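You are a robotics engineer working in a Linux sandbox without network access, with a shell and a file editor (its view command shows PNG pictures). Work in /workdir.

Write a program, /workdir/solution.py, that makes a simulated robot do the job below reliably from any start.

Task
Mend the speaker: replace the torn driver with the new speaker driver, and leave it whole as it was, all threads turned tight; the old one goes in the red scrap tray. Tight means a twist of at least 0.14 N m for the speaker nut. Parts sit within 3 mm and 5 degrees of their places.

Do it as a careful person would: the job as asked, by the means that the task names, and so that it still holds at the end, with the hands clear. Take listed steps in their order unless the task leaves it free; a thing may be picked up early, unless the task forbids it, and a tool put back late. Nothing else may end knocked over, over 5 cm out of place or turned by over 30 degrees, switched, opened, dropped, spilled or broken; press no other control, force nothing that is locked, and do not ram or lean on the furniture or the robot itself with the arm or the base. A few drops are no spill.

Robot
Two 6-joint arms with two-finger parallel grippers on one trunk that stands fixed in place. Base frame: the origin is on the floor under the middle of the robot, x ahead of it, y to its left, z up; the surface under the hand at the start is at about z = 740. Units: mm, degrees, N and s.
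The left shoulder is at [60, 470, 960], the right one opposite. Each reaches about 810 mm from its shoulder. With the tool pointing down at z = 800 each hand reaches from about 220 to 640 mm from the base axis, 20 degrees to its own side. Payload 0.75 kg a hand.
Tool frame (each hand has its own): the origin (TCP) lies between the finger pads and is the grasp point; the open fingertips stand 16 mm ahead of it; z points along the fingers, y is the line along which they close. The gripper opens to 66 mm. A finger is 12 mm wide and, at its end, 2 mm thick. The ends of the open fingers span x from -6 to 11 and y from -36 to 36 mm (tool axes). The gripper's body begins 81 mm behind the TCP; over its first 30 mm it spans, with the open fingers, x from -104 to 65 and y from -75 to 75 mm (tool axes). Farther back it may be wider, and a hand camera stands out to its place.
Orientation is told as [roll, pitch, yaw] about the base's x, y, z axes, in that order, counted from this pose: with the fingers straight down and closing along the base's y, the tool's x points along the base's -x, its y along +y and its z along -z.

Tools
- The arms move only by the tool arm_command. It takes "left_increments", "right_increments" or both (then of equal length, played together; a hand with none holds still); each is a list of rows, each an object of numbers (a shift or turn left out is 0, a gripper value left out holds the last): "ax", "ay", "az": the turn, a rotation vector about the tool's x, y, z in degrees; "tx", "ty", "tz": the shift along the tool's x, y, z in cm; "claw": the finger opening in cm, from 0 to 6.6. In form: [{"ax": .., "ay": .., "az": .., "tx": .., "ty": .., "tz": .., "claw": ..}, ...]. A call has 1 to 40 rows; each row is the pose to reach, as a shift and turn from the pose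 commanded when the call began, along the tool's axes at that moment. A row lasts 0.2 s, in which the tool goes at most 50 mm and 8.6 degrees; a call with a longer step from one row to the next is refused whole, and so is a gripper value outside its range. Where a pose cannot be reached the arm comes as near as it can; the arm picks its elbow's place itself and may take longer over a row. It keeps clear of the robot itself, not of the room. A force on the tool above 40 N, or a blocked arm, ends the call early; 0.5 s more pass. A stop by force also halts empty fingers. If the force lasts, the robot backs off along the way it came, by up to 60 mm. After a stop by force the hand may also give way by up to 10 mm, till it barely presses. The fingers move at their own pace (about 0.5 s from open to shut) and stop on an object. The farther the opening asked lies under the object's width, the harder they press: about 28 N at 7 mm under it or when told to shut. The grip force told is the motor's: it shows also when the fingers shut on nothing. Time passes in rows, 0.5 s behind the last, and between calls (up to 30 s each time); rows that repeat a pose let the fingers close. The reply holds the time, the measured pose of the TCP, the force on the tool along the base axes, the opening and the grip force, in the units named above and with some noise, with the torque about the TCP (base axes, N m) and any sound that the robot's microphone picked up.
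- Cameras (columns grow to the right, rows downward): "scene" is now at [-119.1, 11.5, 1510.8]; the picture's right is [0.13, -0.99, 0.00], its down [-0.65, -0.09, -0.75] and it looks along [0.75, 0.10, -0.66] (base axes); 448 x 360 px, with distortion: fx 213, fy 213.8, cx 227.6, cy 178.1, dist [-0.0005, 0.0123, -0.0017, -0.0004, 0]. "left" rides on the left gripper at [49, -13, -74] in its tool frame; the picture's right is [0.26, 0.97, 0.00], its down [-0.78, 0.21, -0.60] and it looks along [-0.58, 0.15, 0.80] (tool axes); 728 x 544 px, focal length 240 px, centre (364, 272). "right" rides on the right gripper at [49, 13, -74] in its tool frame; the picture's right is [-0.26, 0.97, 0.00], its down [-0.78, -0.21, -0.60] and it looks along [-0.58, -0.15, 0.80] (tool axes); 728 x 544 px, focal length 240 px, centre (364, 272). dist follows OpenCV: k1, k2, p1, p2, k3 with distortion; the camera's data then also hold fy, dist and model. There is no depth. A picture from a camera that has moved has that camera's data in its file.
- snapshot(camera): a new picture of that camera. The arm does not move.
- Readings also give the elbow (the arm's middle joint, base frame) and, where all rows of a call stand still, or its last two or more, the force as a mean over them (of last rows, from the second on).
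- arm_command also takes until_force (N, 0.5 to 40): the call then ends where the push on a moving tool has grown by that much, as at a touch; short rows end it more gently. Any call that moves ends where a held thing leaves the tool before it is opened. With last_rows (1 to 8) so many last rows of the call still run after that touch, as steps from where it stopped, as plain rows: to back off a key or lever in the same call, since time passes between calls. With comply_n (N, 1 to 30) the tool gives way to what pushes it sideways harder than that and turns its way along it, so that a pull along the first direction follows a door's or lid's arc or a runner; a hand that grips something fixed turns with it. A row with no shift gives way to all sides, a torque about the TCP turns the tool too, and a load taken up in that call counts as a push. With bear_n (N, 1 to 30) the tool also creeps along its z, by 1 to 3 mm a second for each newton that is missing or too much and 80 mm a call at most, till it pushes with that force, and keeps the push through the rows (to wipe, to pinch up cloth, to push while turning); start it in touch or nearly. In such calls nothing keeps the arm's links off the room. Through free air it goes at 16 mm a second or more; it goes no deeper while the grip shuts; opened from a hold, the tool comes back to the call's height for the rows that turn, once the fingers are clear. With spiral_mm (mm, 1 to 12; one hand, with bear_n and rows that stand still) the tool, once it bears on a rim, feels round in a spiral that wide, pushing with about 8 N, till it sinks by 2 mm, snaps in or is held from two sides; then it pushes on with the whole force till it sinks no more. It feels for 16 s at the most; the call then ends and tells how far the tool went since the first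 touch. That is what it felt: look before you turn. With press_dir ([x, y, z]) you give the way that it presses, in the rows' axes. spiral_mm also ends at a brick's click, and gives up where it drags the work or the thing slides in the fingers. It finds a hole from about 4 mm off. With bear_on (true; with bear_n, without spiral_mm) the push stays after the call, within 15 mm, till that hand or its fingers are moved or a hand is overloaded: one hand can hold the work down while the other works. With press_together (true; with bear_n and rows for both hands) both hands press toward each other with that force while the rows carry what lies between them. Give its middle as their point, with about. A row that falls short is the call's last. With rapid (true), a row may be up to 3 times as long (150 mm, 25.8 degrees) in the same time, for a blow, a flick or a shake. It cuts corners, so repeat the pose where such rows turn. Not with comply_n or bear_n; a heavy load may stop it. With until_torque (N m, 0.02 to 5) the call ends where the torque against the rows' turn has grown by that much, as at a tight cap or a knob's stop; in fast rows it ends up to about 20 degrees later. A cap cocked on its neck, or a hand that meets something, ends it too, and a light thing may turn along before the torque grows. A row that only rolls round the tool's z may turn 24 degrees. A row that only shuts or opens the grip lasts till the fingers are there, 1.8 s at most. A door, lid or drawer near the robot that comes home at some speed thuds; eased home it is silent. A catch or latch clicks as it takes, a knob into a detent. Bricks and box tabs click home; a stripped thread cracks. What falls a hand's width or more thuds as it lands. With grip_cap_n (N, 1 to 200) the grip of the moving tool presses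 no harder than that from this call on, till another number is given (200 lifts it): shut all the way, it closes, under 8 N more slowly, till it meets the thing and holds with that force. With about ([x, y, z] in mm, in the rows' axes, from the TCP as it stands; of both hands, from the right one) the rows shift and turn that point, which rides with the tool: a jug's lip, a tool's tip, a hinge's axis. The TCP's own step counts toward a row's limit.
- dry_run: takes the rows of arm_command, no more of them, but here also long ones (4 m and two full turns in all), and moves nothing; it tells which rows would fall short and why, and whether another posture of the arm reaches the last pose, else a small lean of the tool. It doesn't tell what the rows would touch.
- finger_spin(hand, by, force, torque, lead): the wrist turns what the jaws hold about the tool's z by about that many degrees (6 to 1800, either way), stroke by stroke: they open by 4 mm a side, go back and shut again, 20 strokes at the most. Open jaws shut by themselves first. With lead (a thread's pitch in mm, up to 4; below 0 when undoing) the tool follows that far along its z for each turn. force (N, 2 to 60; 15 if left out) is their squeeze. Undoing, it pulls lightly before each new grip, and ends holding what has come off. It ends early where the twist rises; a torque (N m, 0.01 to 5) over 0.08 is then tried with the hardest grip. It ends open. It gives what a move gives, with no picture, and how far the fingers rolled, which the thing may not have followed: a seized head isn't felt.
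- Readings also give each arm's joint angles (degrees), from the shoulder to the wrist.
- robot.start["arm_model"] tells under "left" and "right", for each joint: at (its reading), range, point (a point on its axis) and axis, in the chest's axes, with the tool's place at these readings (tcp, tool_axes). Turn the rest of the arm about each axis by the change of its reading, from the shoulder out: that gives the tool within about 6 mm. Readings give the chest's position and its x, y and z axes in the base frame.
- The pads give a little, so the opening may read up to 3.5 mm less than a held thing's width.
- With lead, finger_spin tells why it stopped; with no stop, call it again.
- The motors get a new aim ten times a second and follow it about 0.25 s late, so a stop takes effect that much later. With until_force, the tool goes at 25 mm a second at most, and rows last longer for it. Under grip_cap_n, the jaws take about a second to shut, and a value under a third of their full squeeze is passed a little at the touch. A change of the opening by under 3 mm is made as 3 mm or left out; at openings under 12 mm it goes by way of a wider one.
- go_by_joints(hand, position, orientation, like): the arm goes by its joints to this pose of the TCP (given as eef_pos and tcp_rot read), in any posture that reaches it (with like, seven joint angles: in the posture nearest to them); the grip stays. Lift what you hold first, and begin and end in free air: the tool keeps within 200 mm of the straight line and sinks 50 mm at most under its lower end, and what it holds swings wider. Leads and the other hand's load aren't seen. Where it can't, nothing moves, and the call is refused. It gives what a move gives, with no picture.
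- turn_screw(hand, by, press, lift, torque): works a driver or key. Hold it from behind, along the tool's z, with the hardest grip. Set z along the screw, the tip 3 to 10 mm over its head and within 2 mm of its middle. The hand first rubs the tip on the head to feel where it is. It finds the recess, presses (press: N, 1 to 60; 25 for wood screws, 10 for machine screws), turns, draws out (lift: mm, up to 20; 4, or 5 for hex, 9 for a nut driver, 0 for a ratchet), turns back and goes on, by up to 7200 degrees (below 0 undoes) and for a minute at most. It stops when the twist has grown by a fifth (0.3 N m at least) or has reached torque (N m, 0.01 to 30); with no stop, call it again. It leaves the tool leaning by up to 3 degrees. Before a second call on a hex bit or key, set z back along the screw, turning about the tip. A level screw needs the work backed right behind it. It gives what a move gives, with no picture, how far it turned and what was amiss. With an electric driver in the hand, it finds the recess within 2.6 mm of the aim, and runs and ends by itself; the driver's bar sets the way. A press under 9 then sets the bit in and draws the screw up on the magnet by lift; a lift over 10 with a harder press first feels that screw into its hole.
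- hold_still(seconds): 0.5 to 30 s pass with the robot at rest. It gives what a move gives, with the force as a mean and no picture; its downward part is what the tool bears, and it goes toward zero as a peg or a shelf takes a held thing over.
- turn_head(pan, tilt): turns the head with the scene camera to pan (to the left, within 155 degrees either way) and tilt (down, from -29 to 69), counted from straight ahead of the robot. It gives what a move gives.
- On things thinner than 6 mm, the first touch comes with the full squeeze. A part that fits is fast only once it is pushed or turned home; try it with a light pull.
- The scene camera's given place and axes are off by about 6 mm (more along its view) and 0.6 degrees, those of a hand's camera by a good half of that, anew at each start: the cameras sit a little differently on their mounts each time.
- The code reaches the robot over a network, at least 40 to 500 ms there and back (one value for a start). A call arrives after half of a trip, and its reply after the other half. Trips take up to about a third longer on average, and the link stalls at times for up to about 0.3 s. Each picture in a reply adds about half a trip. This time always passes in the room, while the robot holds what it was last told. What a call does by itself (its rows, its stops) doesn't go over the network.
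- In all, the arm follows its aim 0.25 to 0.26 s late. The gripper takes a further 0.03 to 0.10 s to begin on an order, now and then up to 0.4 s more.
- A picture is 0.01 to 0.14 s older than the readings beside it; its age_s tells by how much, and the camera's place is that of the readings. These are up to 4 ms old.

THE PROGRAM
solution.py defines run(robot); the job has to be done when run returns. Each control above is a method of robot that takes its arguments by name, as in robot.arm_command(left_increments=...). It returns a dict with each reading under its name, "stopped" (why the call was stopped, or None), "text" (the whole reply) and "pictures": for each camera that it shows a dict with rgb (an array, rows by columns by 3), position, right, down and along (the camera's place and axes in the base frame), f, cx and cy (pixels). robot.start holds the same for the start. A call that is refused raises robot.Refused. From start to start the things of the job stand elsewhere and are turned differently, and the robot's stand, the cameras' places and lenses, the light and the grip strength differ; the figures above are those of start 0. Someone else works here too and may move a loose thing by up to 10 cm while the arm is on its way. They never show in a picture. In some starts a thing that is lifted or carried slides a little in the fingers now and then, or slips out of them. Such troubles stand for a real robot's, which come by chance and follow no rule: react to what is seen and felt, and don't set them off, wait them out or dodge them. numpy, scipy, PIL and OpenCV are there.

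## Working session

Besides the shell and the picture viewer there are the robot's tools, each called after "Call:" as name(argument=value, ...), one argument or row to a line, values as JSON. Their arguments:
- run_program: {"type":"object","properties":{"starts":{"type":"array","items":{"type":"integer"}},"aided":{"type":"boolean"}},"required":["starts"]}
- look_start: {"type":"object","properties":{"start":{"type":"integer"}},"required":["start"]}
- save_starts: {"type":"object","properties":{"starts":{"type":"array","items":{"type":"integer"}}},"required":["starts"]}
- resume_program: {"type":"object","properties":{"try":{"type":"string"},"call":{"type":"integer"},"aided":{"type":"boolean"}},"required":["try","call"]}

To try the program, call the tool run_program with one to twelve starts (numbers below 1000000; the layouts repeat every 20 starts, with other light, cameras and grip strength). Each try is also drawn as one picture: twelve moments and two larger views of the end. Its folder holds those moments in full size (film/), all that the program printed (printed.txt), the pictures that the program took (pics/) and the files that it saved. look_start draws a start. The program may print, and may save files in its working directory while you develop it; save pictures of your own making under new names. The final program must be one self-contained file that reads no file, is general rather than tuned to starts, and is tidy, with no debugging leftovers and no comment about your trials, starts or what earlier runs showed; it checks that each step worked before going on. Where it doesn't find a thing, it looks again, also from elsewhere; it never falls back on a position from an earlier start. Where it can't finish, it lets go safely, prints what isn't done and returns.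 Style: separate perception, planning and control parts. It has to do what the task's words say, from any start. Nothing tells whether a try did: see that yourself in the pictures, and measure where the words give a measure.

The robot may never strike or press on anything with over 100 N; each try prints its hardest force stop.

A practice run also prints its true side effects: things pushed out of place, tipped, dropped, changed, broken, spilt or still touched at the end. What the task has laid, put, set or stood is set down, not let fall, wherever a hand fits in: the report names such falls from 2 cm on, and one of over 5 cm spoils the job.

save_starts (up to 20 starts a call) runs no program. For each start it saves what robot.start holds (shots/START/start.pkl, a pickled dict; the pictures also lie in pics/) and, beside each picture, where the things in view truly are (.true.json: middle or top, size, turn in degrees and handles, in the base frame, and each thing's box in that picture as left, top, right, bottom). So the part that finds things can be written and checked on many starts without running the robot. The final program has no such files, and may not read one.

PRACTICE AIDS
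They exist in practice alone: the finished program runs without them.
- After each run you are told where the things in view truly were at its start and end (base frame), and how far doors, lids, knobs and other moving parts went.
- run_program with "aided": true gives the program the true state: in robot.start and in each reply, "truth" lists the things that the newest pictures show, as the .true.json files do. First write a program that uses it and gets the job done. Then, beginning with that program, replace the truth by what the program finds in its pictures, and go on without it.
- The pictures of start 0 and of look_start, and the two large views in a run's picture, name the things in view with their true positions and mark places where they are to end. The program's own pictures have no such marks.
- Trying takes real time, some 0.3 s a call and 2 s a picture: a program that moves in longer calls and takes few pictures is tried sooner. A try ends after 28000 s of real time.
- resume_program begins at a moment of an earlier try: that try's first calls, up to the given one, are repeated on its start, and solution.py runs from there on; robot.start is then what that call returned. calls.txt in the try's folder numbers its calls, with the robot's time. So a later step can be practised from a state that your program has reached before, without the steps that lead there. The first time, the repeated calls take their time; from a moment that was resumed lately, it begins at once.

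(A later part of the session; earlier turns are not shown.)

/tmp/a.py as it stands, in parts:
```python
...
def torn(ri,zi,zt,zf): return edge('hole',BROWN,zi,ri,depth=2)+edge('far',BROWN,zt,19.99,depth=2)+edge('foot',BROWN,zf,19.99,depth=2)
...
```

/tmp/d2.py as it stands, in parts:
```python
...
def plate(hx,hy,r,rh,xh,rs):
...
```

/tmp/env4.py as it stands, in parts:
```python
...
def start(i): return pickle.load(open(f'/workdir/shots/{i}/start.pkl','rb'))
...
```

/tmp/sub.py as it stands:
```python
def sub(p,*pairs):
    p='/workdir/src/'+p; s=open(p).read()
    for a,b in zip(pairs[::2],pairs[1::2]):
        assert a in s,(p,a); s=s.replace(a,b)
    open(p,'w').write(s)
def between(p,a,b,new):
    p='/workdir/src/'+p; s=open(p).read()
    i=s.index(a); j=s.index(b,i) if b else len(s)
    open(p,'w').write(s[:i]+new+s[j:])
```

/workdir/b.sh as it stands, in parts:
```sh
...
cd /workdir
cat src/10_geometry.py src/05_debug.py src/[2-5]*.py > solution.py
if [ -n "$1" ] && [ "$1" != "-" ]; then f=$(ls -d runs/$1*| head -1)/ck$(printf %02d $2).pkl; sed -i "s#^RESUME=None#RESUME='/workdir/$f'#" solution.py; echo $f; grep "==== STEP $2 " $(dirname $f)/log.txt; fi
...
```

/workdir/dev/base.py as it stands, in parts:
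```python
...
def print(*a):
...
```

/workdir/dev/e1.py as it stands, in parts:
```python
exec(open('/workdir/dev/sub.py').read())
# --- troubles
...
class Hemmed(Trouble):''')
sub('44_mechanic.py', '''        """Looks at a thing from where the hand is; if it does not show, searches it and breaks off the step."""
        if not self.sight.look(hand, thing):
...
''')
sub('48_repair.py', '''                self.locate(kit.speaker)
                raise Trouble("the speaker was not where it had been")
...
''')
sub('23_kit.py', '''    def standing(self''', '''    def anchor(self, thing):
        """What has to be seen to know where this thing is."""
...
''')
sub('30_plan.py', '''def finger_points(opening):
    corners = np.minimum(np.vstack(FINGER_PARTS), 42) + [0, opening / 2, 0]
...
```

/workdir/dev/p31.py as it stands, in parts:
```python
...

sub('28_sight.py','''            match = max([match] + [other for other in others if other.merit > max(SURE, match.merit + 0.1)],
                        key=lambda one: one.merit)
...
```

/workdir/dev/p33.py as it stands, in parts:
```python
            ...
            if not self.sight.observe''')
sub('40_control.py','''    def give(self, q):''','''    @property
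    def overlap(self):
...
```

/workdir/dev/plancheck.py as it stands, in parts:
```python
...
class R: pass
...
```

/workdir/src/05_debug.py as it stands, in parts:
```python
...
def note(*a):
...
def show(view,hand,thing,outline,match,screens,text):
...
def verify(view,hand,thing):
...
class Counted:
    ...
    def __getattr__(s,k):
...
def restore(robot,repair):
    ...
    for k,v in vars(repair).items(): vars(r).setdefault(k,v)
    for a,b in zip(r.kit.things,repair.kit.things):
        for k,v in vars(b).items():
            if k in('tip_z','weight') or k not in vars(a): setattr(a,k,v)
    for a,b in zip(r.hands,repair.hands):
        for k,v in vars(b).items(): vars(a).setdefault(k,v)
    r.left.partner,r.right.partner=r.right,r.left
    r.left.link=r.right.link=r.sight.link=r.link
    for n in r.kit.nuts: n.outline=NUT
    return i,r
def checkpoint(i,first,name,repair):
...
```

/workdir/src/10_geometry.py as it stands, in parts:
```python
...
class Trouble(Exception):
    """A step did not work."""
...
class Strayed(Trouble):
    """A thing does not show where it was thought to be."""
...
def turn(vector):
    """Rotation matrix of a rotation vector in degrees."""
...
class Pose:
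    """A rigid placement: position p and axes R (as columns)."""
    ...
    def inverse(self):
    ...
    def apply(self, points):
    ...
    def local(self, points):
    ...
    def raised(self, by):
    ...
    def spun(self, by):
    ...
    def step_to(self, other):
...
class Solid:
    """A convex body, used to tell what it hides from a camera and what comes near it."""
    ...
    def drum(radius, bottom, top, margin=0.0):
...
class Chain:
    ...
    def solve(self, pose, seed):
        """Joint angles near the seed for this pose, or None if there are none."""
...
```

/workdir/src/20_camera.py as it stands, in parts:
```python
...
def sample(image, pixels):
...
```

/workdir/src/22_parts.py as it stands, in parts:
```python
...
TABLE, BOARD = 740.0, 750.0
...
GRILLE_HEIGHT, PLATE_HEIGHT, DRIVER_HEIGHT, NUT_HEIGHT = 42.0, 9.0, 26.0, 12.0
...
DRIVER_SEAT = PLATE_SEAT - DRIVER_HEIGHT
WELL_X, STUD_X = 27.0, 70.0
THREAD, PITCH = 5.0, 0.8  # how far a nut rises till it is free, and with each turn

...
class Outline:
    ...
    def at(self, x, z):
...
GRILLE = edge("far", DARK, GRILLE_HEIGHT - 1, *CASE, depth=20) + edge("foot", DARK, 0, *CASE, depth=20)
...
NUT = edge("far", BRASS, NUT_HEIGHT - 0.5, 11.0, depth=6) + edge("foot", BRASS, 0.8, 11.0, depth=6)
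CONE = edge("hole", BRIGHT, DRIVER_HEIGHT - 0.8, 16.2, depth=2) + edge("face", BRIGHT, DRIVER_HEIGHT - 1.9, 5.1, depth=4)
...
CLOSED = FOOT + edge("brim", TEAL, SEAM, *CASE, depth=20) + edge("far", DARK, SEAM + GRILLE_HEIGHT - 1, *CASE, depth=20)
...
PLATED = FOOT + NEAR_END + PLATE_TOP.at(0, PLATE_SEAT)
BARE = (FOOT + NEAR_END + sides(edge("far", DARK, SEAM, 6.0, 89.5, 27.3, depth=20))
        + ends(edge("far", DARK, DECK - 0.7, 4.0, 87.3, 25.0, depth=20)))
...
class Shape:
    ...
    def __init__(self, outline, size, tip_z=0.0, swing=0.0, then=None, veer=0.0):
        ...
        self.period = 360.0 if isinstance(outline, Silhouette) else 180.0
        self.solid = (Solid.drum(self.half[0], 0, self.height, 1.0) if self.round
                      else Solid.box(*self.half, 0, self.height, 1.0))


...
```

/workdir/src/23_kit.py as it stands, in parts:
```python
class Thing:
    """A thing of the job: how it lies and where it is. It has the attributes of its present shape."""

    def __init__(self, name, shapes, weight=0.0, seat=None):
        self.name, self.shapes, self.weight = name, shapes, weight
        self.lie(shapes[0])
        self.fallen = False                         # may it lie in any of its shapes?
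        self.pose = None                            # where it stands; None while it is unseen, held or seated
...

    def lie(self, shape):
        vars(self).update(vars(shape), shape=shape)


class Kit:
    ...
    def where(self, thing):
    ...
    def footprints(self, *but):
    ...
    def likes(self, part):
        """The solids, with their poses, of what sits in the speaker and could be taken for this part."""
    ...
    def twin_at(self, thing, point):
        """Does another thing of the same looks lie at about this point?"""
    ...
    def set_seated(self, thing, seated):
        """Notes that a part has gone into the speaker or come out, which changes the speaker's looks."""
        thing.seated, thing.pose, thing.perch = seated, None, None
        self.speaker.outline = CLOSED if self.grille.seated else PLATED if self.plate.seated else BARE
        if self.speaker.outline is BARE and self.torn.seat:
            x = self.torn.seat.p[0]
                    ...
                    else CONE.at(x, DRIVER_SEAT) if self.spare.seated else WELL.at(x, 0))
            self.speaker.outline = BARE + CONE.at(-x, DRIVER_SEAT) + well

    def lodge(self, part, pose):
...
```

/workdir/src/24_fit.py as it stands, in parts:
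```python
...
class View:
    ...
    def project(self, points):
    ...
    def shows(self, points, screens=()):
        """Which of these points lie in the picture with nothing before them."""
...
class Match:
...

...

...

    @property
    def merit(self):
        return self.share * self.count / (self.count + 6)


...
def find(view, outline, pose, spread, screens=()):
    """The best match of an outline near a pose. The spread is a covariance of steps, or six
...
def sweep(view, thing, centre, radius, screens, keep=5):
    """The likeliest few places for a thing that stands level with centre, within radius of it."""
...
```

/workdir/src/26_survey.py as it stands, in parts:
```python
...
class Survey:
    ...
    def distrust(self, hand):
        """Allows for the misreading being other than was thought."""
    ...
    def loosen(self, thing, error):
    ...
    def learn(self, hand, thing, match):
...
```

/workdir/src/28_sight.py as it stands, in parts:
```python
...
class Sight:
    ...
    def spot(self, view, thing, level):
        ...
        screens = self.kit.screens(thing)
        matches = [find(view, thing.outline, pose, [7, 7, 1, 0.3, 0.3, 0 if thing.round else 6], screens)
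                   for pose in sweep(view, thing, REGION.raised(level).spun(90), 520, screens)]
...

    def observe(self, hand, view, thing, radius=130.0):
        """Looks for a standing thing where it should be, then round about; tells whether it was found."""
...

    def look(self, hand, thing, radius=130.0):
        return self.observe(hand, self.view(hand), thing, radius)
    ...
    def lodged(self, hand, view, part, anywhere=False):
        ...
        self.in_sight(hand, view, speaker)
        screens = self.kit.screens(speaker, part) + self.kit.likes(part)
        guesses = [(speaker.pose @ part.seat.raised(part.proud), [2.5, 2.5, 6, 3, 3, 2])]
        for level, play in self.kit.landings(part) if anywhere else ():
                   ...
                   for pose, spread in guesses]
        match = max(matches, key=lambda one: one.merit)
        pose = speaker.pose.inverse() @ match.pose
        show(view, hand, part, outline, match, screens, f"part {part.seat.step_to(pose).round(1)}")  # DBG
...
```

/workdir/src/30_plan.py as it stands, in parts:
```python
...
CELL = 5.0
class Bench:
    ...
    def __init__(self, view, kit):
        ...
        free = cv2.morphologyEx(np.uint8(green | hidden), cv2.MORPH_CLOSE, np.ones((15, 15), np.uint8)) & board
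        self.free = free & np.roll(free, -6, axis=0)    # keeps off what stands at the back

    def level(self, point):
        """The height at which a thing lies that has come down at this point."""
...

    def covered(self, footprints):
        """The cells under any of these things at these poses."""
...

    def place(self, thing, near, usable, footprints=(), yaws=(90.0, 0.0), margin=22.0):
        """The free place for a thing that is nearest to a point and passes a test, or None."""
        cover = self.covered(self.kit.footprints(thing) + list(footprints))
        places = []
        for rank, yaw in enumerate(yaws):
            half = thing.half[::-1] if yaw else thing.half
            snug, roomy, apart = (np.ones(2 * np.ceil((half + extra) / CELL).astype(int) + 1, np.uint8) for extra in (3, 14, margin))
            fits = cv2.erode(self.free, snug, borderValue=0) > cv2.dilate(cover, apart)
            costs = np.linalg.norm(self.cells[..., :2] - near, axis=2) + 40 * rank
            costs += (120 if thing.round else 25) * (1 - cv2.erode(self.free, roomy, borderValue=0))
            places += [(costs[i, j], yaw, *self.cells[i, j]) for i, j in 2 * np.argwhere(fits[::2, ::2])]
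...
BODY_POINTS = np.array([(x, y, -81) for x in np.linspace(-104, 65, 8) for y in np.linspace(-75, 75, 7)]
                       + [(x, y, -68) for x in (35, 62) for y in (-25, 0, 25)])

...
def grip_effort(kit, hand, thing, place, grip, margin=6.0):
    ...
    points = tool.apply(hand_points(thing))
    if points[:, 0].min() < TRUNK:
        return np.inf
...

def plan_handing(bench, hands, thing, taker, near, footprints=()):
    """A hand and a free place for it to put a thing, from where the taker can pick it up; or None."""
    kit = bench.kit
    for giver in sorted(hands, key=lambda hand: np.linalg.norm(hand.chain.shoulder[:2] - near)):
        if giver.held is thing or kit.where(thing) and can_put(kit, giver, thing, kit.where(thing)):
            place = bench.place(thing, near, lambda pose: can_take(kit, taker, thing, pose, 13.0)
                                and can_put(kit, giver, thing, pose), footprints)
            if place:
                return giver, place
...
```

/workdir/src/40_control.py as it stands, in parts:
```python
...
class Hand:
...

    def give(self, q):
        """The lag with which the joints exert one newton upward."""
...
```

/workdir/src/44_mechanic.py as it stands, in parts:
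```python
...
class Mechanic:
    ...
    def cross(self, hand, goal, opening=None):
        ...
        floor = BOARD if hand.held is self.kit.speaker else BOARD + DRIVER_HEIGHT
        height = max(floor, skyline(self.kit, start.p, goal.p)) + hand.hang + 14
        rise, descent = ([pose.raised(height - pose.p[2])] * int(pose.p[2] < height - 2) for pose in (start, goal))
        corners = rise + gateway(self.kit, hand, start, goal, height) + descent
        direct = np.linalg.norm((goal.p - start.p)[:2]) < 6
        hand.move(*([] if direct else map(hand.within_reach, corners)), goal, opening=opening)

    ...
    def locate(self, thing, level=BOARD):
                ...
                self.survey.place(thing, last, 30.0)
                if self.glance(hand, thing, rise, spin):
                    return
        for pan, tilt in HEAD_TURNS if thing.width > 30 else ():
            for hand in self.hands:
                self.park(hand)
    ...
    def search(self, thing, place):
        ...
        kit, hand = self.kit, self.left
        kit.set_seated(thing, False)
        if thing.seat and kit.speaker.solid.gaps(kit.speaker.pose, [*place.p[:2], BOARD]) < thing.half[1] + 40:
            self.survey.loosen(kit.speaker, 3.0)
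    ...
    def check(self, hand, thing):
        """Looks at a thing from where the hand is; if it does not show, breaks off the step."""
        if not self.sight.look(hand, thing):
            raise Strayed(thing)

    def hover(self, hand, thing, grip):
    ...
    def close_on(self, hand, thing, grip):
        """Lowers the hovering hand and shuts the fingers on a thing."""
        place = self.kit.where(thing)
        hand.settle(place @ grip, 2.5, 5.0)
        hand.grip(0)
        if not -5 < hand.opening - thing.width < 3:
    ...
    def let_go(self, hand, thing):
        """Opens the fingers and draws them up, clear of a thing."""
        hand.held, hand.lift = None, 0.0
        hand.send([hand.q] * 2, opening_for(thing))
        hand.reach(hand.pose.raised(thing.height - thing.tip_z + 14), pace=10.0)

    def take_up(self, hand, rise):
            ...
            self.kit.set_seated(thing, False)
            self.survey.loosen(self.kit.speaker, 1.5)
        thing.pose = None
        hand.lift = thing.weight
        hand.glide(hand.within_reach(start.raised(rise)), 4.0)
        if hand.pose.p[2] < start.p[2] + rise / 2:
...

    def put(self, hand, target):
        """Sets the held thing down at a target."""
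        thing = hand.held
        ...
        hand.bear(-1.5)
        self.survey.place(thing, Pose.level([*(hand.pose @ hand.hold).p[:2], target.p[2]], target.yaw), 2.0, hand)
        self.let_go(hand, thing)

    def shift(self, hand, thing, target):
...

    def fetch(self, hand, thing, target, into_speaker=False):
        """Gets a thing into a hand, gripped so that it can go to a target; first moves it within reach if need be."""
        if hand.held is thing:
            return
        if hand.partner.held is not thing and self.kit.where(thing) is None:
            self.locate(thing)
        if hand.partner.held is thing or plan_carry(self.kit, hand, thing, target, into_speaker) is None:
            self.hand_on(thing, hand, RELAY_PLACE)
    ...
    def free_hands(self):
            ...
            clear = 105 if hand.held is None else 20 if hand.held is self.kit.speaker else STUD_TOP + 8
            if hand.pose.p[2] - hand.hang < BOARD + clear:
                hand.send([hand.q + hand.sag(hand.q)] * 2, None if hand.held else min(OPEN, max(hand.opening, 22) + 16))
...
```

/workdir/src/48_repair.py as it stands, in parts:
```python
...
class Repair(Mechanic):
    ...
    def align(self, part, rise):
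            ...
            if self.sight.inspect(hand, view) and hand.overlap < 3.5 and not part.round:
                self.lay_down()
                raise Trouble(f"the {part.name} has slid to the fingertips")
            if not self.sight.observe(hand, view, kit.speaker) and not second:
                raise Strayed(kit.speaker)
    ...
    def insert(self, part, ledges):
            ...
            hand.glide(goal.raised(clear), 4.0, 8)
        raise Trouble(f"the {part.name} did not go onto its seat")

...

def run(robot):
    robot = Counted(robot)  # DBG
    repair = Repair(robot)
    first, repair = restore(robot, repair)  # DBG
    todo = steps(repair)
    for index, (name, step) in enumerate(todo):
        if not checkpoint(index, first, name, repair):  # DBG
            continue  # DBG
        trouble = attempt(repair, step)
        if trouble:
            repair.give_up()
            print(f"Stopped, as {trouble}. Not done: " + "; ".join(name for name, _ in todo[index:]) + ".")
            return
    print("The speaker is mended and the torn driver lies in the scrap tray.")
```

```bash
cd /workdir && cat > /tmp/e6.py <<'E'
exec(open('/workdir/dev/sub.py').read())
sub('22_parts.py','''        self.solid = (Solid.drum(self.half[0], 0, self.height, 1.0) if self.round
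''','''        self.play = 0.0 if self.round else 6.0 if max(size) > 60 else 90.0     # how roughly a sweep tells its yaw
        self.solid = (Solid.drum(self.half[0], 0, self.height, 1.0) if self.round
''','''THREAD, PITCH =''','''DOT_PITCH = 3.55         # of the holes in the grille's top
THREAD, PITCH =''')
open('/workdir/src/24_fit.py','a').write('''

def dotted(view, pose, screens):
    """Does the top of a grille in this pose show its rows of holes?"""
    x, y = np.meshgrid(np.arange(-64, 64, 0.5), np.arange(-16, 16, 1.0))
    points = pose.apply(np.c_[x.flat, y.flat, np.full(x.size, GRILLE_HEIGHT)])
    top = np.log(sample(view.rgb.mean(axis=2), view.project(points).reshape(*x.shape, 2)) + 4)
    ripple = np.clip(top - cv2.blur(top, (7, 1)), -0.1, 0.1) * view.shows(points, screens).reshape(x.shape)
    waves, holes = np.abs(np.fft.rfft(ripple)).mean(axis=0), round(128 / DOT_PITCH)
    return waves[holes - 2:holes + 3].max() > 2.2 * np.median(waves[holes - 10:holes + 11])
''')
sub('28_sight.py','[7, 7, 1, 0.3, 0.3, 0 if thing.round else 6]','[7, 7, 1, 0.3, 0.3, thing.play]')
between('28_sight.py','    def observe(','    def look(','''    def scan(self, view, thing, shapes, spread, radius, screens):
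        """The matches of a thing in any of these shapes round about its place, each with its shape."""
        found = [(find(view, shape.outline, pose, spread + np.diag(np.square([8, 8, 0, 0, 0, shape.play])), screens), shape)
                 for shape in shapes for pose in sweep(view, shape, thing.pose, radius, screens)]
        note("    SCAN", [(thing.shapes.index(s), m.pose.p.round().tolist(), round(m.pose.yaw), round(m.merit, 2)) for m, s in found if m.merit > 0.55])  # DBG
        return [(match, shape) for match, shape in found if not self.kit.twin_at(thing, match.pose.p)]

    def observe(self, hand, view, thing, radius=130.0):
        """Looks for a standing thing where it should be, then round about; tells whether it was found."""
        screens, spread = self.in_sight(hand, view, thing), self.survey.spread(hand, thing)
        match, shape = find(view, thing.outline, thing.pose, spread, screens), thing.shape
        if radius and match.merit < SURE + 0.1 * thing.fallen:
            others = self.scan(view, thing, thing.shapes if thing.fallen else [shape], spread, radius, screens)
            others = [other for other in others if other[0].merit > max(SURE, match.merit + 0.08)]
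            match, shape = max([(match, shape)] + others, key=lambda one: one[0].merit)
        step = thing.pose.step_to(match.pose)
        surprise = step @ np.linalg.solve(spread, step) if shape is thing.shape else np.inf
        show(view, hand, thing, shape.outline, match, screens, f"shape {thing.shapes.index(shape)} step {step.round(1)} surprise {surprise:.0f}")  # DBG
        if match.merit < (SURE if surprise > 30 else FAIR):
            return False
        if thing.fallen:
            thing.lie(thing.shapes[not dotted(view, match.pose, screens)] if shape.outline is GRILLE else shape)
            note("    LIES", thing.shapes.index(thing.shape))  # DBG
        if step[2:5] @ np.linalg.solve(spread[2:5, 2:5], step[2:5]) > 20:
            self.survey.distrust(hand)
        if surprise > 30:
            self.survey.place(thing, Pose.level([*match.pose.p[:2], thing.pose.p[2]], match.pose.yaw), 20.0, hand)
        self.survey.learn(hand, thing, match)
        verify(view, hand, thing)  # DBG
        return True

''')
sub('28_sight.py','''        screens = self.kit.screens(speaker, part) + self.kit.likes(part)
''','''        likes = self.kit.likes(part)
        screens = self.kit.screens(speaker, part) + likes
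''','''        match = max(matches, key=lambda one: one.merit)
        pose = speaker''','''        match = max(matches, key=lambda one: one.merit * all(np.linalg.norm((one.pose.p - like.p)[:2]) > 20 for _, like in likes))
        pose = speaker''')
sub('30_plan.py','''        self.free = free & np.roll(free, -6, axis=0)    # keeps off what stands at the back
''','''        self.free = free & np.roll(free, -6, axis=0)    # keeps off what stands at the back
        self.taken = cv2.morphologyEx(board - self.free, cv2.MORPH_OPEN, np.ones((9, 9), np.uint8))
''','''    def covered(self, footprints):''','''    def crowds(self, points):
        """Does any of these points lie over what stands on the board for good?"""
        index = np.clip((points - self.cells[0, 0])[:, :2] // CELL, 0, np.subtract(self.taken.shape, 1)).astype(int)
        return self.taken[index[:, 0], index[:, 1]].any()

    def covered(self, footprints):''',
'''footprints=(), yaws=(90.0, 0.0), margin=22.0):
        """The free place for a thing that is nearest to a point and passes a test, or None."""
        cover = self.covered(self.kit.footprints(thing) + list(footprints))
        places = []
        for rank, yaw in enumerate(yaws):
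            half = thing.half[::-1] if yaw else thing.half
            snug, roomy, apart = (np.ones(2 * np.ceil((half + extra) / CELL).astype(int) + 1, np.uint8) for extra in (3, 14, margin))
            fits = cv2.erode(self.free, snug, borderValue=0) > cv2.dilate(cover, apart)
            costs = np.linalg.norm(self.cells[..., :2] - near, axis=2) + 40 * rank
            costs += (120 if thing.round else 25)''','''footprints=(), shape=None):
        """The free place for a thing, as it lies or in another shape, that is nearest to a point and passes a test; or None."""
        cover, shape = self.covered(self.kit.footprints(thing) + list(footprints)), shape or thing.shape
        places = []
        for rank, yaw in enumerate((90.0, -90.0 if thing.swing else 0.0)):
            half = shape.half[::-1] if yaw else shape.half
            snug, roomy, apart = (np.ones(2 * np.ceil((half + extra) / CELL).astype(int) + 1, np.uint8) for extra in (3, 14, 22))
            fits = cv2.erode(self.free, snug, borderValue=0) > cv2.dilate(cover, apart)
            costs = np.linalg.norm(self.cells[..., :2] - near, axis=2) + 40 * rank
            costs += (120 if shape.round else 25)''',
'''                       + [(x, y, -68) for x in (35, 62) for y in (-25, 0, 25)])''',
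'''                       + [(x, y, z) for x in (-104, 65) for y in (-75, -25, 25, 75) for z in (-115, -150)]
                       + [(x, y, -68) for x in (35, 62) for y in (-25, 0, 25)])''',
'''    if points[:, 0].min() < TRUNK:''','''    if points[:, 0].min() < TRUNK or points[:len(BODY_POINTS), 2].min() < BOARD + 6:''',
'''            place = bench.place(thing, near, lambda pose: can_take(kit, taker, thing, pose, 13.0)
                                and can_put(kit, giver, thing, pose), footprints)
''','''            place = bench.place(thing, near, lambda pose: suits(pose) and can_put(kit, giver, thing, pose), footprints)
''','''    kit = bench.kit
    for giver in''','''    kit = bench.kit

    def suits(pose):
        return any(swing_grips(bench, taker, thing, pose, 13.0)) if thing.swing else can_take(kit, taker, thing, pose, 13.0)

    for giver in''',
'''def plan_handing(''','''def can_lean(bench, hand, thing, place, grip, margin=6.0):
    """Has the hand reach and room for this slanting grip on a thing at that place?"""
    return (not bench.crowds((place @ grip).apply(BODY_POINTS))
            and np.isfinite(grip_effort(bench.kit, hand, thing, place, grip, margin)))


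def swing_grips(bench, hand, thing, place, margin=6.0):
    """The grips, slanting by about half the swing, from which a thing that lies tipped at a place could be swung.

    Each comes with the turn about the upright under which the thing, lying the same, is swung.
    """
    for spin, middle in ((180, 5), (180, 15), (180, -5), (0, 5)):
        grip = grip_pose(thing, spin, middle + thing.swing * (-0.5 if spin else 0.5))
        for yaw in np.arange(0, 360, 45 if thing.round else thing.period):
            if can_lean(bench, hand, thing, place.spun(yaw), grip, margin):
                yield grip, Pose.level((0, 0, 0), yaw)


def plan_swing(bench, hands, thing):
    """A carry that swings a tipped thing onto its next shape, and the free place where it will then stand; or None."""
    points = thing.outline.points @ turn([0, thing.swing, 0]).T
    landing = Pose(-np.r_[(points.min(axis=0) + points.max(axis=0))[:2] / 2, points[:, 2].min()], turn([0, thing.swing, 0]))
    for hand in sorted(hands, key=lambda hand: np.linalg.norm(hand.chain.shoulder - thing.pose.p)):
        for grip, turned in swing_grips(bench, hand, thing, thing.pose):
            place = bench.place(thing, thing.pose.p[:2], lambda pose: can_lean(bench, hand, thing, pose @ landing, grip), shape=thing.then)
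            if place:
                return Carry(hand, thing, turned @ grip, place @ landing @ turned.inverse()), place.spun(thing.veer)
    return None


def plan_handing(''')
between('40_control.py','''    @property
    def hang(self):''','''    @property
    def overlap''','')
sub('40_control.py','''    def give(self, q):''','''    def hang(self, pose):
        """How far the hand in this pose, with what it holds, reaches down from the TCP."""
        points = self.hold.apply(np.vstack([self.held.outline.points, np.zeros(3)])) if self.held else np.zeros((1, 3))
        return max(FINGERTIP, -(points @ pose.R[2]).min())

    def give(self, q):''')
sub('44_mechanic.py','''+ hand.hang + 14''','''+ max(hand.hang(start), hand.hang(goal)) + 14''',
'''        direct = np.linalg.norm((goal.p - start.p)[:2]) < 6
''','''        direct = np.linalg.norm((goal.p - start.p)[:2]) < 6 and start.R[:, 2] @ goal.R[:, 2] > 0.9
''','hand.pose.p[2] - hand.hang <','hand.pose.p[2] - hand.hang(hand.pose) <',
'''                if self.glance(hand, thing, rise, spin):
                    return
''','''                if self.glance(hand, thing, rise, spin):
                    return
                thing.fallen = True
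''',
'''        kit.set_seated(thing, False)
        if thing.seat and''','''        thing.lie(thing.shapes[0])
        thing.fallen = True
        kit.set_seated(thing, False)
        if thing.seat and''',
'''        """Looks at a thing from where the hand is; if it does not show, breaks off the step."""
        if not self.sight.look(hand, thing):
            raise Strayed(thing)
''','''        """Looks at a thing from where the hand is; breaks off the step unless it shows, lying as was thought."""
        shape = thing.shape
        if not self.sight.look(hand, thing):
            raise Strayed(thing)
        if thing.shape is not shape:
            raise Trouble(f"the {thing.name} lies on another side")
''',
'''        place = self.kit.where(thing)
        hand.settle(place @ grip, 2.5, 5.0)
''','''        place, depth = self.kit.where(thing), thing.height - thing.tip_z
        if depth > 20:      # no quivering till the fingertips are past the top
            astride = (place @ grip).raised(depth - 13)
            hand.reach(astride, pace=6.0)
            note("    ASTRIDE", astride.step_to(hand.pose).round(1), (hand.pose.local(astride.p)).round(1))  # DBG
            if hand.pose.p[2] > astride.p[2] + 8:
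                raise Trouble(f"a finger has come down on the {thing.name}")
        hand.settle(place @ grip, 2.5, 5.0)
''',
'''        """Opens the fingers and draws them up, clear of a thing."""''','''        """Opens the fingers and draws them clear of a thing."""''',
'''        hand.reach(hand.pose.raised(thing.height - thing.tip_z + 14), pace=10.0)
''','''        hand.reach(hand.pose @ Pose((0, 0, -45)) if thing.fallen else hand.pose.raised(thing.height - thing.tip_z + 14), pace=10.0)
''',
'''            self.survey.loosen(self.kit.speaker, 1.5)
        thing.pose = None
''','''            self.survey.loosen(self.kit.speaker, 1.5)
        else:
            thing.pose, thing.fallen = None, bool(thing.swing)
''',
'''    def put(self, hand, target):
        """Sets the held thing down at a target."""''','''    def put(self, hand, target, swung=None):
        """Sets the held thing down at a target; one that is swung there ends in its next shape at that other pose."""''',
'''        self.survey.place(thing, Pose.level([*(hand.pose @ hand.hold).p[:2], target.p[2]], target.yaw), 2.0, hand)
        self.let_go(hand, thing)
''','''        if swung:
            thing.lie(thing.then)
            self.survey.place(thing, swung, 15.0)
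        else:
            self.survey.place(thing, Pose.level([*(hand.pose @ hand.hold).p[:2], target.p[2]], target.yaw), 2.0, hand)
        self.let_go(hand, thing)
''',
'''    def fetch(self, hand, thing, target, into_speaker=False):
        """Gets a thing into a hand, gripped so that it can go to a target; first moves it within reach if need be."""
        if hand.held is thing:
            return
        if hand.partner.held is not thing and self.kit.where(thing) is None:
            self.locate(thing)
''','''    def stand_up(self, thing):
        """Brings a tipped thing back onto its foot, swing by swing; moves it first where there is no room for one."""
        self.lay_down()
        for _ in range(7):
            plan = plan_swing(self.bench, self.hands, thing)
            if plan:
                carry, place = plan
                self.pick(carry)
                self.put(carry.hand, carry.target, place)
                self.locate(thing)
            else:
                self.hand_on(thing, self.nearest(thing.pose.p), thing.pose.p[:2])
            if not thing.swing:
                return
        raise Trouble(f"the {thing.name} could not be stood up")

    def fetch(self, hand, thing, target, into_speaker=False):
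        """Gets a thing into a hand, gripped so that it can go to a target; first moves it within reach if need be."""
        if thing not in (hand.held, hand.partner.held) and self.kit.where(thing) is None:
            self.locate(thing)
        if thing.swing:
            self.stand_up(thing)
        if hand.held is thing:
            return
''')
sub('48_repair.py','''        raise Trouble(f"the {part.name} did not go onto its seat")''','''        self.lay_down()
        part.fallen = True
        raise Trouble(f"the {part.name} did not go onto its seat")''')
between('48_repair.py','def run(robot):',None,'''def run(robot):
    robot = Counted(robot)  # DBG
    repair = Repair(robot)
    first, repair = restore(robot, repair)  # DBG
    todo, undone = steps(repair), []
    for index, (name, step) in enumerate(todo):
        if not checkpoint(index, first, name, repair):  # DBG
            continue  # DBG
        trouble = attempt(repair, step)
        if trouble:
            repair.give_up()
            print(f"Gave up {name}, as {trouble}.")
            undone.append(name)
            if step != repair.scrap_torn or repair.kit.torn.seated:     # the rest needs only the empty well
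                undone += [later for later, _ in todo[index + 1:]]
                break
    print("Not done: " + "; ".join(undone) + "." if undone else "The speaker is mended and the torn driver lies in the scrap tray.")
''')
between('05_debug.py','''    for a,b in zip(r.kit.things''','''    for a,b in zip(r.hands''','''    for a,b in zip(r.kit.things,repair.kit.things):
        k=a.shapes.index(a.shape) if 'shapes' in vars(a) else 0;o=a.outline
        for key,v in vars(b).items():
            if key in('shapes','weight') or key not in vars(a): setattr(a,key,v)
        a.lie(a.shapes[k])
        if a is r.kit.speaker: a.outline=o
    if r.bench and not hasattr(r.bench,'taken'): r.bench.taken=cv2.morphologyEx(r.bench.board-r.bench.free,cv2.MORPH_OPEN,np.ones((9,9),np.uint8))
''')
sub('05_debug.py','''    for n in r.kit.nuts: n.outline=NUT
''','')
sub('../final.sh',''' | sed 's/for index, (name, step) in enumerate(todo):/for index, (_, step) in enumerate(todo):/\'''','')
E
python3 /tmp/e6.py && sh b.sh - && cat dev/plancheck.py
```

```text
exec(open('/workdir/dev/env.py').read())
import builtins
class R: pass
def calls(): return 0
Link=lambda r:r
def P(p): return None if p is None else (tuple(int(v) for v in p.p[:2]),round(p.yaw))
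for i in (map(int,sys.argv[1:]) if sys.argv[1:] else range(20)):
    r=R();r.start=start(i);T=truths(i);L,Rr=Hand(r,'left'),Hand(r,'right');kit=Kit()
    b=T['work board'];s=T['speaker body'];d=T['speaker driver'];t=T['scrap tray']
    kit.speaker.pose=Pose.level([*s['centre'][:2],BOARD],90+wrap(s['yaw']-90,180));kit.spare.pose=Pose.level([*d['centre'][:2],BOARD]);kit.tray.pose=Pose.level([*t['centre'][:2],TABLE],t['yaw'])
    bench=Bench.__new__(Bench);bench.kit=kit
    x, y = np.meshgrid(np.arange(200, 680, CELL), np.arange(-330, 600, CELL), indexing="ij");bench.cells=np.dstack([x, y, np.full(x.shape, BOARD)])
    loc=Pose.level(b['centre'],b['yaw']+90).local(bench.cells);bench.free=np.uint8((loc[...,0]>-265)&(loc[...,0]<77-30)&(np.abs(loc[...,1])<305))
    work=bench.work_place();out=[f"{i} w{P(work)[0]}"];t0=time.time()
    def lean(c): return round(np.degrees(np.arccos(abs(c.grip.R[2,2]))))
    def C(h,th,tg,into=False):
        c=plan_carry(kit,h,th,tg,into);return f"{h.side[0]}{lean(c)}" if c else 'FAIL'
    blocked=work_footprints(kit,work);H=[L,Rr]
    def hand_on(th,near,fp=()):
        try: h,pl=plan_handing(bench,H,th,L,near,fp)
        except TypeError: out.append('FAIL '+th.name);return
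        out.append(f"{th.name[:3]} {P(th.pose)[0] if th.pose else ''}>{P(pl)[0]}{'' if pl.yaw else 'X'} {'' if h.held else C(h,th,pl)}");th.pose=pl
    if touches(kit.spare,blocked) or not can_take(kit,L,kit.spare,kit.spare.pose): hand_on(kit.spare,kit.spare.pose.p[:2],blocked)
    out.append('spk '+(C(L,kit.speaker,work) if plan_carry(kit,L,kit.speaker,work) else C(Rr,kit.speaker,work)));kit.speaker.pose=work
    def aside(part,off,lean=0):
        kit.set_seated(part,False);L.held=part;L.hold=grip_pose(part,0,lean).inverse();hand_on(part,work.apply([*off,0])[:2]);L.held=None
    aside(kit.grille,(0,-110),-22)
    if not can_take(kit,L,kit.spare,kit.spare.pose): hand_on(kit.spare,kit.spare.pose.p[:2])
    aside(kit.nuts[0],(-70,88));aside(kit.nuts[1],(70,88));aside(kit.plate,(200,-60))
    for x in(-27.,27.): kit.set_well(x);out.append(C(Rr,kit.torn,kit.tray.pose.raised(4)))
    kit.set_seated(kit.torn,False)
    for part in(kit.spare,kit.plate,*kit.nuts,kit.grille):
        if C(L,part,work@part.seat,True)=='FAIL': hand_on(part,RELAY_PLACE)
        out.append(C(L,part,work@part.seat,True));kit.set_seated(part,True)
    print('|'.join(out).replace(', ',','),round(time.time()-t0,1))
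```

```bash
cd /workdir && cat > /tmp/e7.py <<'E'
exec(open('/workdir/dev/sub.py').read())
sub('23_kit.py','''present shape."""
''','''present shape."""
    shape = None  # DBG
''','''        self.name, self.shapes, self.weight = name, shapes, weight
        self.lie(shapes[0])
''','''        self.name, self.weight = name, weight
        self.shapes, self.shape = shapes, shapes[0]
''','''    def lie(self, shape):
        vars(self).update(vars(shape), shape=shape)
''','''    def __getattr__(self, name):
        return getattr(self.shape, name)
''','''        self.speaker.outline = CLOSED if self.grille.seated else PLATED if self.plate.seated else BARE
        if self.speaker.outline is BARE and self.torn.seat:''','''        looks = CLOSED if self.grille.seated else PLATED if self.plate.seated else BARE
        if looks is BARE and self.torn.seat:''','''            self.speaker.outline = BARE + CONE.at(-x, DRIVER_SEAT) + well
''','''            looks = BARE + CONE.at(-x, DRIVER_SEAT) + well
        self.speaker.shape.outline = looks
''')
sub('28_sight.py','thing.lie(thing.shapes[not dotted(view, match.pose, screens)] if shape.outline is GRILLE else shape)','thing.shape = thing.shapes[not dotted(view, match.pose, screens)] if shape.outline is GRILLE else shape')
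sub('44_mechanic.py','''        thing.lie(thing.shapes[0])
        thing.fallen = True
''','''        thing.shape, thing.fallen = thing.shapes[0], True
''','thing.lie(thing.then)','thing.shape = thing.then')
between('05_debug.py','''    for a,b in zip(r.kit.things''','''    if r.bench and''','''    for a,b in zip(r.kit.things,repair.kit.things):
        k=a.shapes.index(a.shape) if 'shapes' in vars(a) else 0;o=a.outline
        for key in vars(b.shape): vars(a).pop(key,None)
        for key,v in vars(b).items():
            if key in('shapes','weight') or key not in vars(a): setattr(a,key,v)
        a.shape=a.shapes[k]
        if a is r.kit.speaker: a.shape.outline=o
''')
E
python3 /tmp/e7.py && sh b.sh - && grep -n "\.lie(" src/* ; sed -i 's/    work=bench.work_place();/    bench.taken=np.uint8((loc[...,0]>47)\&(loc[...,0]<265)\&(np.abs(loc[...,1])<200));work=bench.work_place();/' dev/plancheck.py && python3 dev/plancheck.py 2>&1 | cut -c1-260
```

```text
0 w(355,95)|new (446,-21)>(450,50) r25|spk l0|gri >(530,140) |nut >(290,-40) |nut >(310,250) |cla >(410,300) |r15|r33|l0|l0|l0|l0|l0 0.8
1 w(355,95)|spk l0|gri >(460,250)X |nut >(300,-40) |nut >(310,250) |cla >(410,390) |r15|r33|l0|l0|l0|l0|l0 0.5
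2 w(355,95)|new (552,124)>(530,140) l15|spk l0|gri >(450,230) |nut >(450,50) |nut >(320,250) |cla >(370,370) |r15|r33|l0|l0|l0|l0|l0 0.9
3 w(355,95)|new (308,161)>(260,160) l0|spk l0|gri >(470,100) |nut >(260,20) |nut >(270,220) |cla >(410,300) |r15|r33|l0|l0|l0|l0|l0 0.6
4 w(355,95)|new (393,-67)>(260,-70) r0|spk l0|gri >(450,230) |nut >(260,20) |nut >(260,160) |cla >(350,300) |r15|r33|l0|l0|l0|l0|l0 0.8
5 w(355,95)|new (336,98)>(260,100) l0|spk l0|gri >(470,90) |nut >(260,20) |nut >(260,170) |cla >(410,300) |r15|r33|l0|l0|l0|l0|l0 0.8
6 w(355,95)|new (392,137)>(450,140) l0|spk l0|gri >(440,280) |nut >(260,20) |nut >(260,160) |cla >(340,300) |r15|r33|l0|l0|l0|l0|l0 0.8
7 w(355,95)|spk r20|gri >(520,120) |nut >(290,-40) |nut >(290,230) |cla >(370,300) |r15|r33|l0|l0|l0|l0|l0 0.6
8 w(355,95)|new (430,22)>(450,50) l0|spk l0|gri >(450,230) |nut >(260,20) |nut >(260,160) |cla >(350,300) |r15|r33|l0|l0|l0|l0|l0 0.8
9 w(355,95)|spk l0|gri >(400,270)X |nut >(260,20) |nut >(260,160) |cla >(410,370)X |r15|r33|l0|l0|l0|l0|l0 0.4
Traceback (most recent call last):
  File "/workdir/dev/plancheck.py", line 33, in <module>
    if C(L,part,work@part.seat,True)=='FAIL': hand_on(part,RELAY_PLACE)
       ~^^^^^^^^^^^^^^^^^^^^^^^^^^^^
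  File "/workdir/dev/plancheck.py", line 17, in C
    c=plan_carry(kit,h,th,tg,into);return f"{h.side[0]}{lean(c)}" if c else 'FAIL'
  File "/workdir/src/30_plan.py", line 187, in plan_carry
    take, give = ({spin: grip_effort(kit, hand, thing, place, grip_pose(thing, spin, lean))
    ^^^^^^^^^^
  File "/workdir/src/30_plan.py", line 187, in <genexpr>
    take, give = ({spin: grip_effort(kit, hand, thing, place, grip_pose(thing, spin, lean))
                         ~~~~~~~~~~~^^^^^^^^^^^^^^^^^^^^^^^^^^^^^^^^^^^^^^^^^^^^^^^^^^^^^^^
  File "/workdir/src/30_plan.py", line 156, in grip_effort
    tool = place @ grip
           ~~~~~~^~~~~~
TypeError: unsupported operand type(s) for @: 'NoneType' and 'Pose'
```

```bash
cd /workdir && sed -i "s/except TypeError: out.append('FAIL '+th.name);return/except TypeError: out.append('FAIL '+th.name);print(out);return/" dev/plancheck.py && python3 dev/plancheck.py 10 2>&1 | head -3 | cut -c1-260; sed 's#/workdir/src/#/workdir/src_bak7/#' dev/env.py > /tmp/env7.py; sed 's#/workdir/dev/env.py#/tmp/env7.py#' dev/plancheck.py > /tmp/pc7.py; python3 /tmp/pc7.py 10 11 12 13 14 15 16 17 18 19| cut -c1-260;  python3 dev/plancheck.py 11 12 13 14 15 16 17 18 19 2>&1 | cut -c1-260
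```

```text
['10 w(355, 95)', 'new (394, -73)>(260, -70) r0', 'spk l0', 'gri >(380, 270)X ', 'nut >(260, 20) ', 'nut >(260, 160) ', 'FAIL clamp plate']
Traceback (most recent call last):
  File "/workdir/dev/plancheck.py", line 33, in <module>
['10 w(355, 95)', 'new (394, -73)>(260, -70) r0', 'spk l0', 'gri >(380, 270)X ', 'nut >(260, 20) ', 'nut >(260, 160) ', 'FAIL clamp plate']
11 w(355,95)|spk l0|gri >(470,90) |nut >(320,-40) |nut >(360,250) |cla >(420,300) |r15|r33|l0|l0|l0|l0|l0 0.4
12 w(355,95)|spk l0|gri >(470,90) |nut >(260,20) |nut >(260,160) |cla >(470,290) |r15|r33|l0|l0|l0|l0|l0 0.3
['13 w(355, 95)', 'FAIL new driver']
13 w(355,95)|FAIL new driver|spk l0|gri >(470,90) |new (498,-118)>(310,-50) r0|nut >(280,100)X |nut >(280,160)X |cla >(410,290)X |r15|r33|l0|l0|l0|l0|l0 2.2
14 w(355,95)|spk l0|gri >(460,250) |nut >(260,20) |nut >(260,160) |cla >(360,300) |r15|r33|l0|l0|l0|l0|l0 0.4
15 w(360,95)|new (476,20)>(460,60) l15|spk l0|gri >(540,150) |nut >(460,120) |nut >(340,250) |cla >(420,300) |r15|r33|l0|l0|l0|l0|l0 0.6
16 w(355,95)|spk l0|gri >(470,90) |nut >(280,60)X |nut >(290,230) |cla >(470,300) |r15|r33|l0|l0|l0|l0|l0 0.4
['17 w(355, 95)', 'FAIL new driver']
17 w(355,95)|FAIL new driver|spk l0|gri >(470,90) |new (583,17)>(550,170) l33|nut >(320,-40) |nut >(300,250) |cla >(440,290) |r15|r33|l0|l0|l0|l0|l0 0.8
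18 w(355,95)|new (459,-58)>(450,50) r25|spk l0|gri >(470,190) |nut >(260,20) |nut >(260,160) |cla >(390,310) |r15|r33|l0|l0|l0|l0|l0 0.8
['19 w(355, 95)', 'FAIL new driver']
19 w(355,95)|FAIL new driver|spk l0|gri >(470,90) |new (522,-113)>(310,-50) r0|nut >(270,20)X |nut >(290,230) |cla >(440,290) |r15|r33|l0|l0|l0|l0|l0 2.9Traceback (most recent call last):
  File "/tmp/pc7.py", line 33, in <module>
    if C(L,part,work@part.seat,True)=='FAIL': hand_on(part,RELAY_PLACE)
       ~^^^^^^^^^^^^^^^^^^^^^^^^^^^^
  File "/tmp/pc7.py", line 17, in C
    c=plan_carry(kit,h,th,tg,into);return f"{h.side[0]}{lean(c)}" if c else 'FAIL'
  File "/workdir/src_bak7/30_plan.py", line 180, in plan_carry
    take, give = ({spin: grip_effort(kit, hand, thing, place, grip_pose(thing, spin, lean))
    ^^^^^^^^^^
  File "/workdir/src_bak7/30_plan.py", line 180, in <genexpr>
    take, give = ({spin: grip_effort(kit, hand, thing, place, grip_pose(thing, spin, lean))
                         ~~~~~~~~~~~^^^^^^^^^^^^^^^^^^^^^^^^^^^^^^^^^^^^^^^^^^^^^^^^^^^^^^^
  File "/workdir/src_bak7/30_plan.py", line 149, in grip_effort
    tool = place @ grip
           ~~~~~~^~~~~~
TypeError: unsupported operand type(s) for @: 'NoneType' and 'Pose'
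```

```bash
cd /workdir && ls && wc -l src/* && cat b.sh final.sh && ls dev
```

```text
__pycache__
b.sh
cl.sh
dev
final.sh
lg.sh
lg2.sh
pics
runs
shots
sl.sh
solution.py
src
src_bak1
src_bak2
src_bak3
src_bak4
src_bak5
src_bak6
src_bak7
start0
    85 src/05_debug.py
   214 src/10_geometry.py
   114 src/20_camera.py
   215 src/22_parts.py
    95 src/23_kit.py
   217 src/24_fit.py
   104 src/26_survey.py
   141 src/28_sight.py
   275 src/30_plan.py
   275 src/40_control.py
   246 src/44_mechanic.py
   578 src/48_repair.py
  2559 total
# b.sh [run dir] [step] [stop]
cd /workdir
cat src/10_geometry.py src/05_debug.py src/[2-5]*.py > solution.py
if [ -n "$1" ] && [ "$1" != "-" ]; then f=$(ls -d runs/$1*| head -1)/ck$(printf %02d $2).pkl; sed -i "s#^RESUME=None#RESUME='/workdir/$f'#" solution.py; echo $f; grep "==== STEP $2 " $(dirname $f)/log.txt; fi
if [ -n "$3" ]; then sed -i "s#^STOP=99#STOP=$3#" solution.py; fi
python3 -m py_compile solution.py
# builds the final solution.py (no debugging) from src/
cd /workdir
cat src/10_geometry.py src/[2-5]*.py | grep -v '# DBG$' > solution.py
python3 -m py_compile solution.py && python3 -m pyflakes solution.py 2>/dev/null; grep -n 'note(\|DBG\|verify(\|show(' solution.py; wc -l solution.py
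base.py
cal.py
cal13.pkl
cal19.pkl
cal2.py
cal4.pkl
calb13.pkl
calb19.pkl
calb4.pkl
col.py
dims.py
e1.py
e2.py
e3.py
e4.py
e5.py
e6.py
e7.py
e8.py
ef.py
env.py
fing.pkl
fing.py
hack.py
lib.py
lifts.py
mont.py
n1.py
n2.py
off.py
p31.py
p32.py
p33.py
p34.py
p35.py
plancheck.py
reach.py
sees.py
show.py
slips.py
state12.pkl
sub.py
tip.py
```

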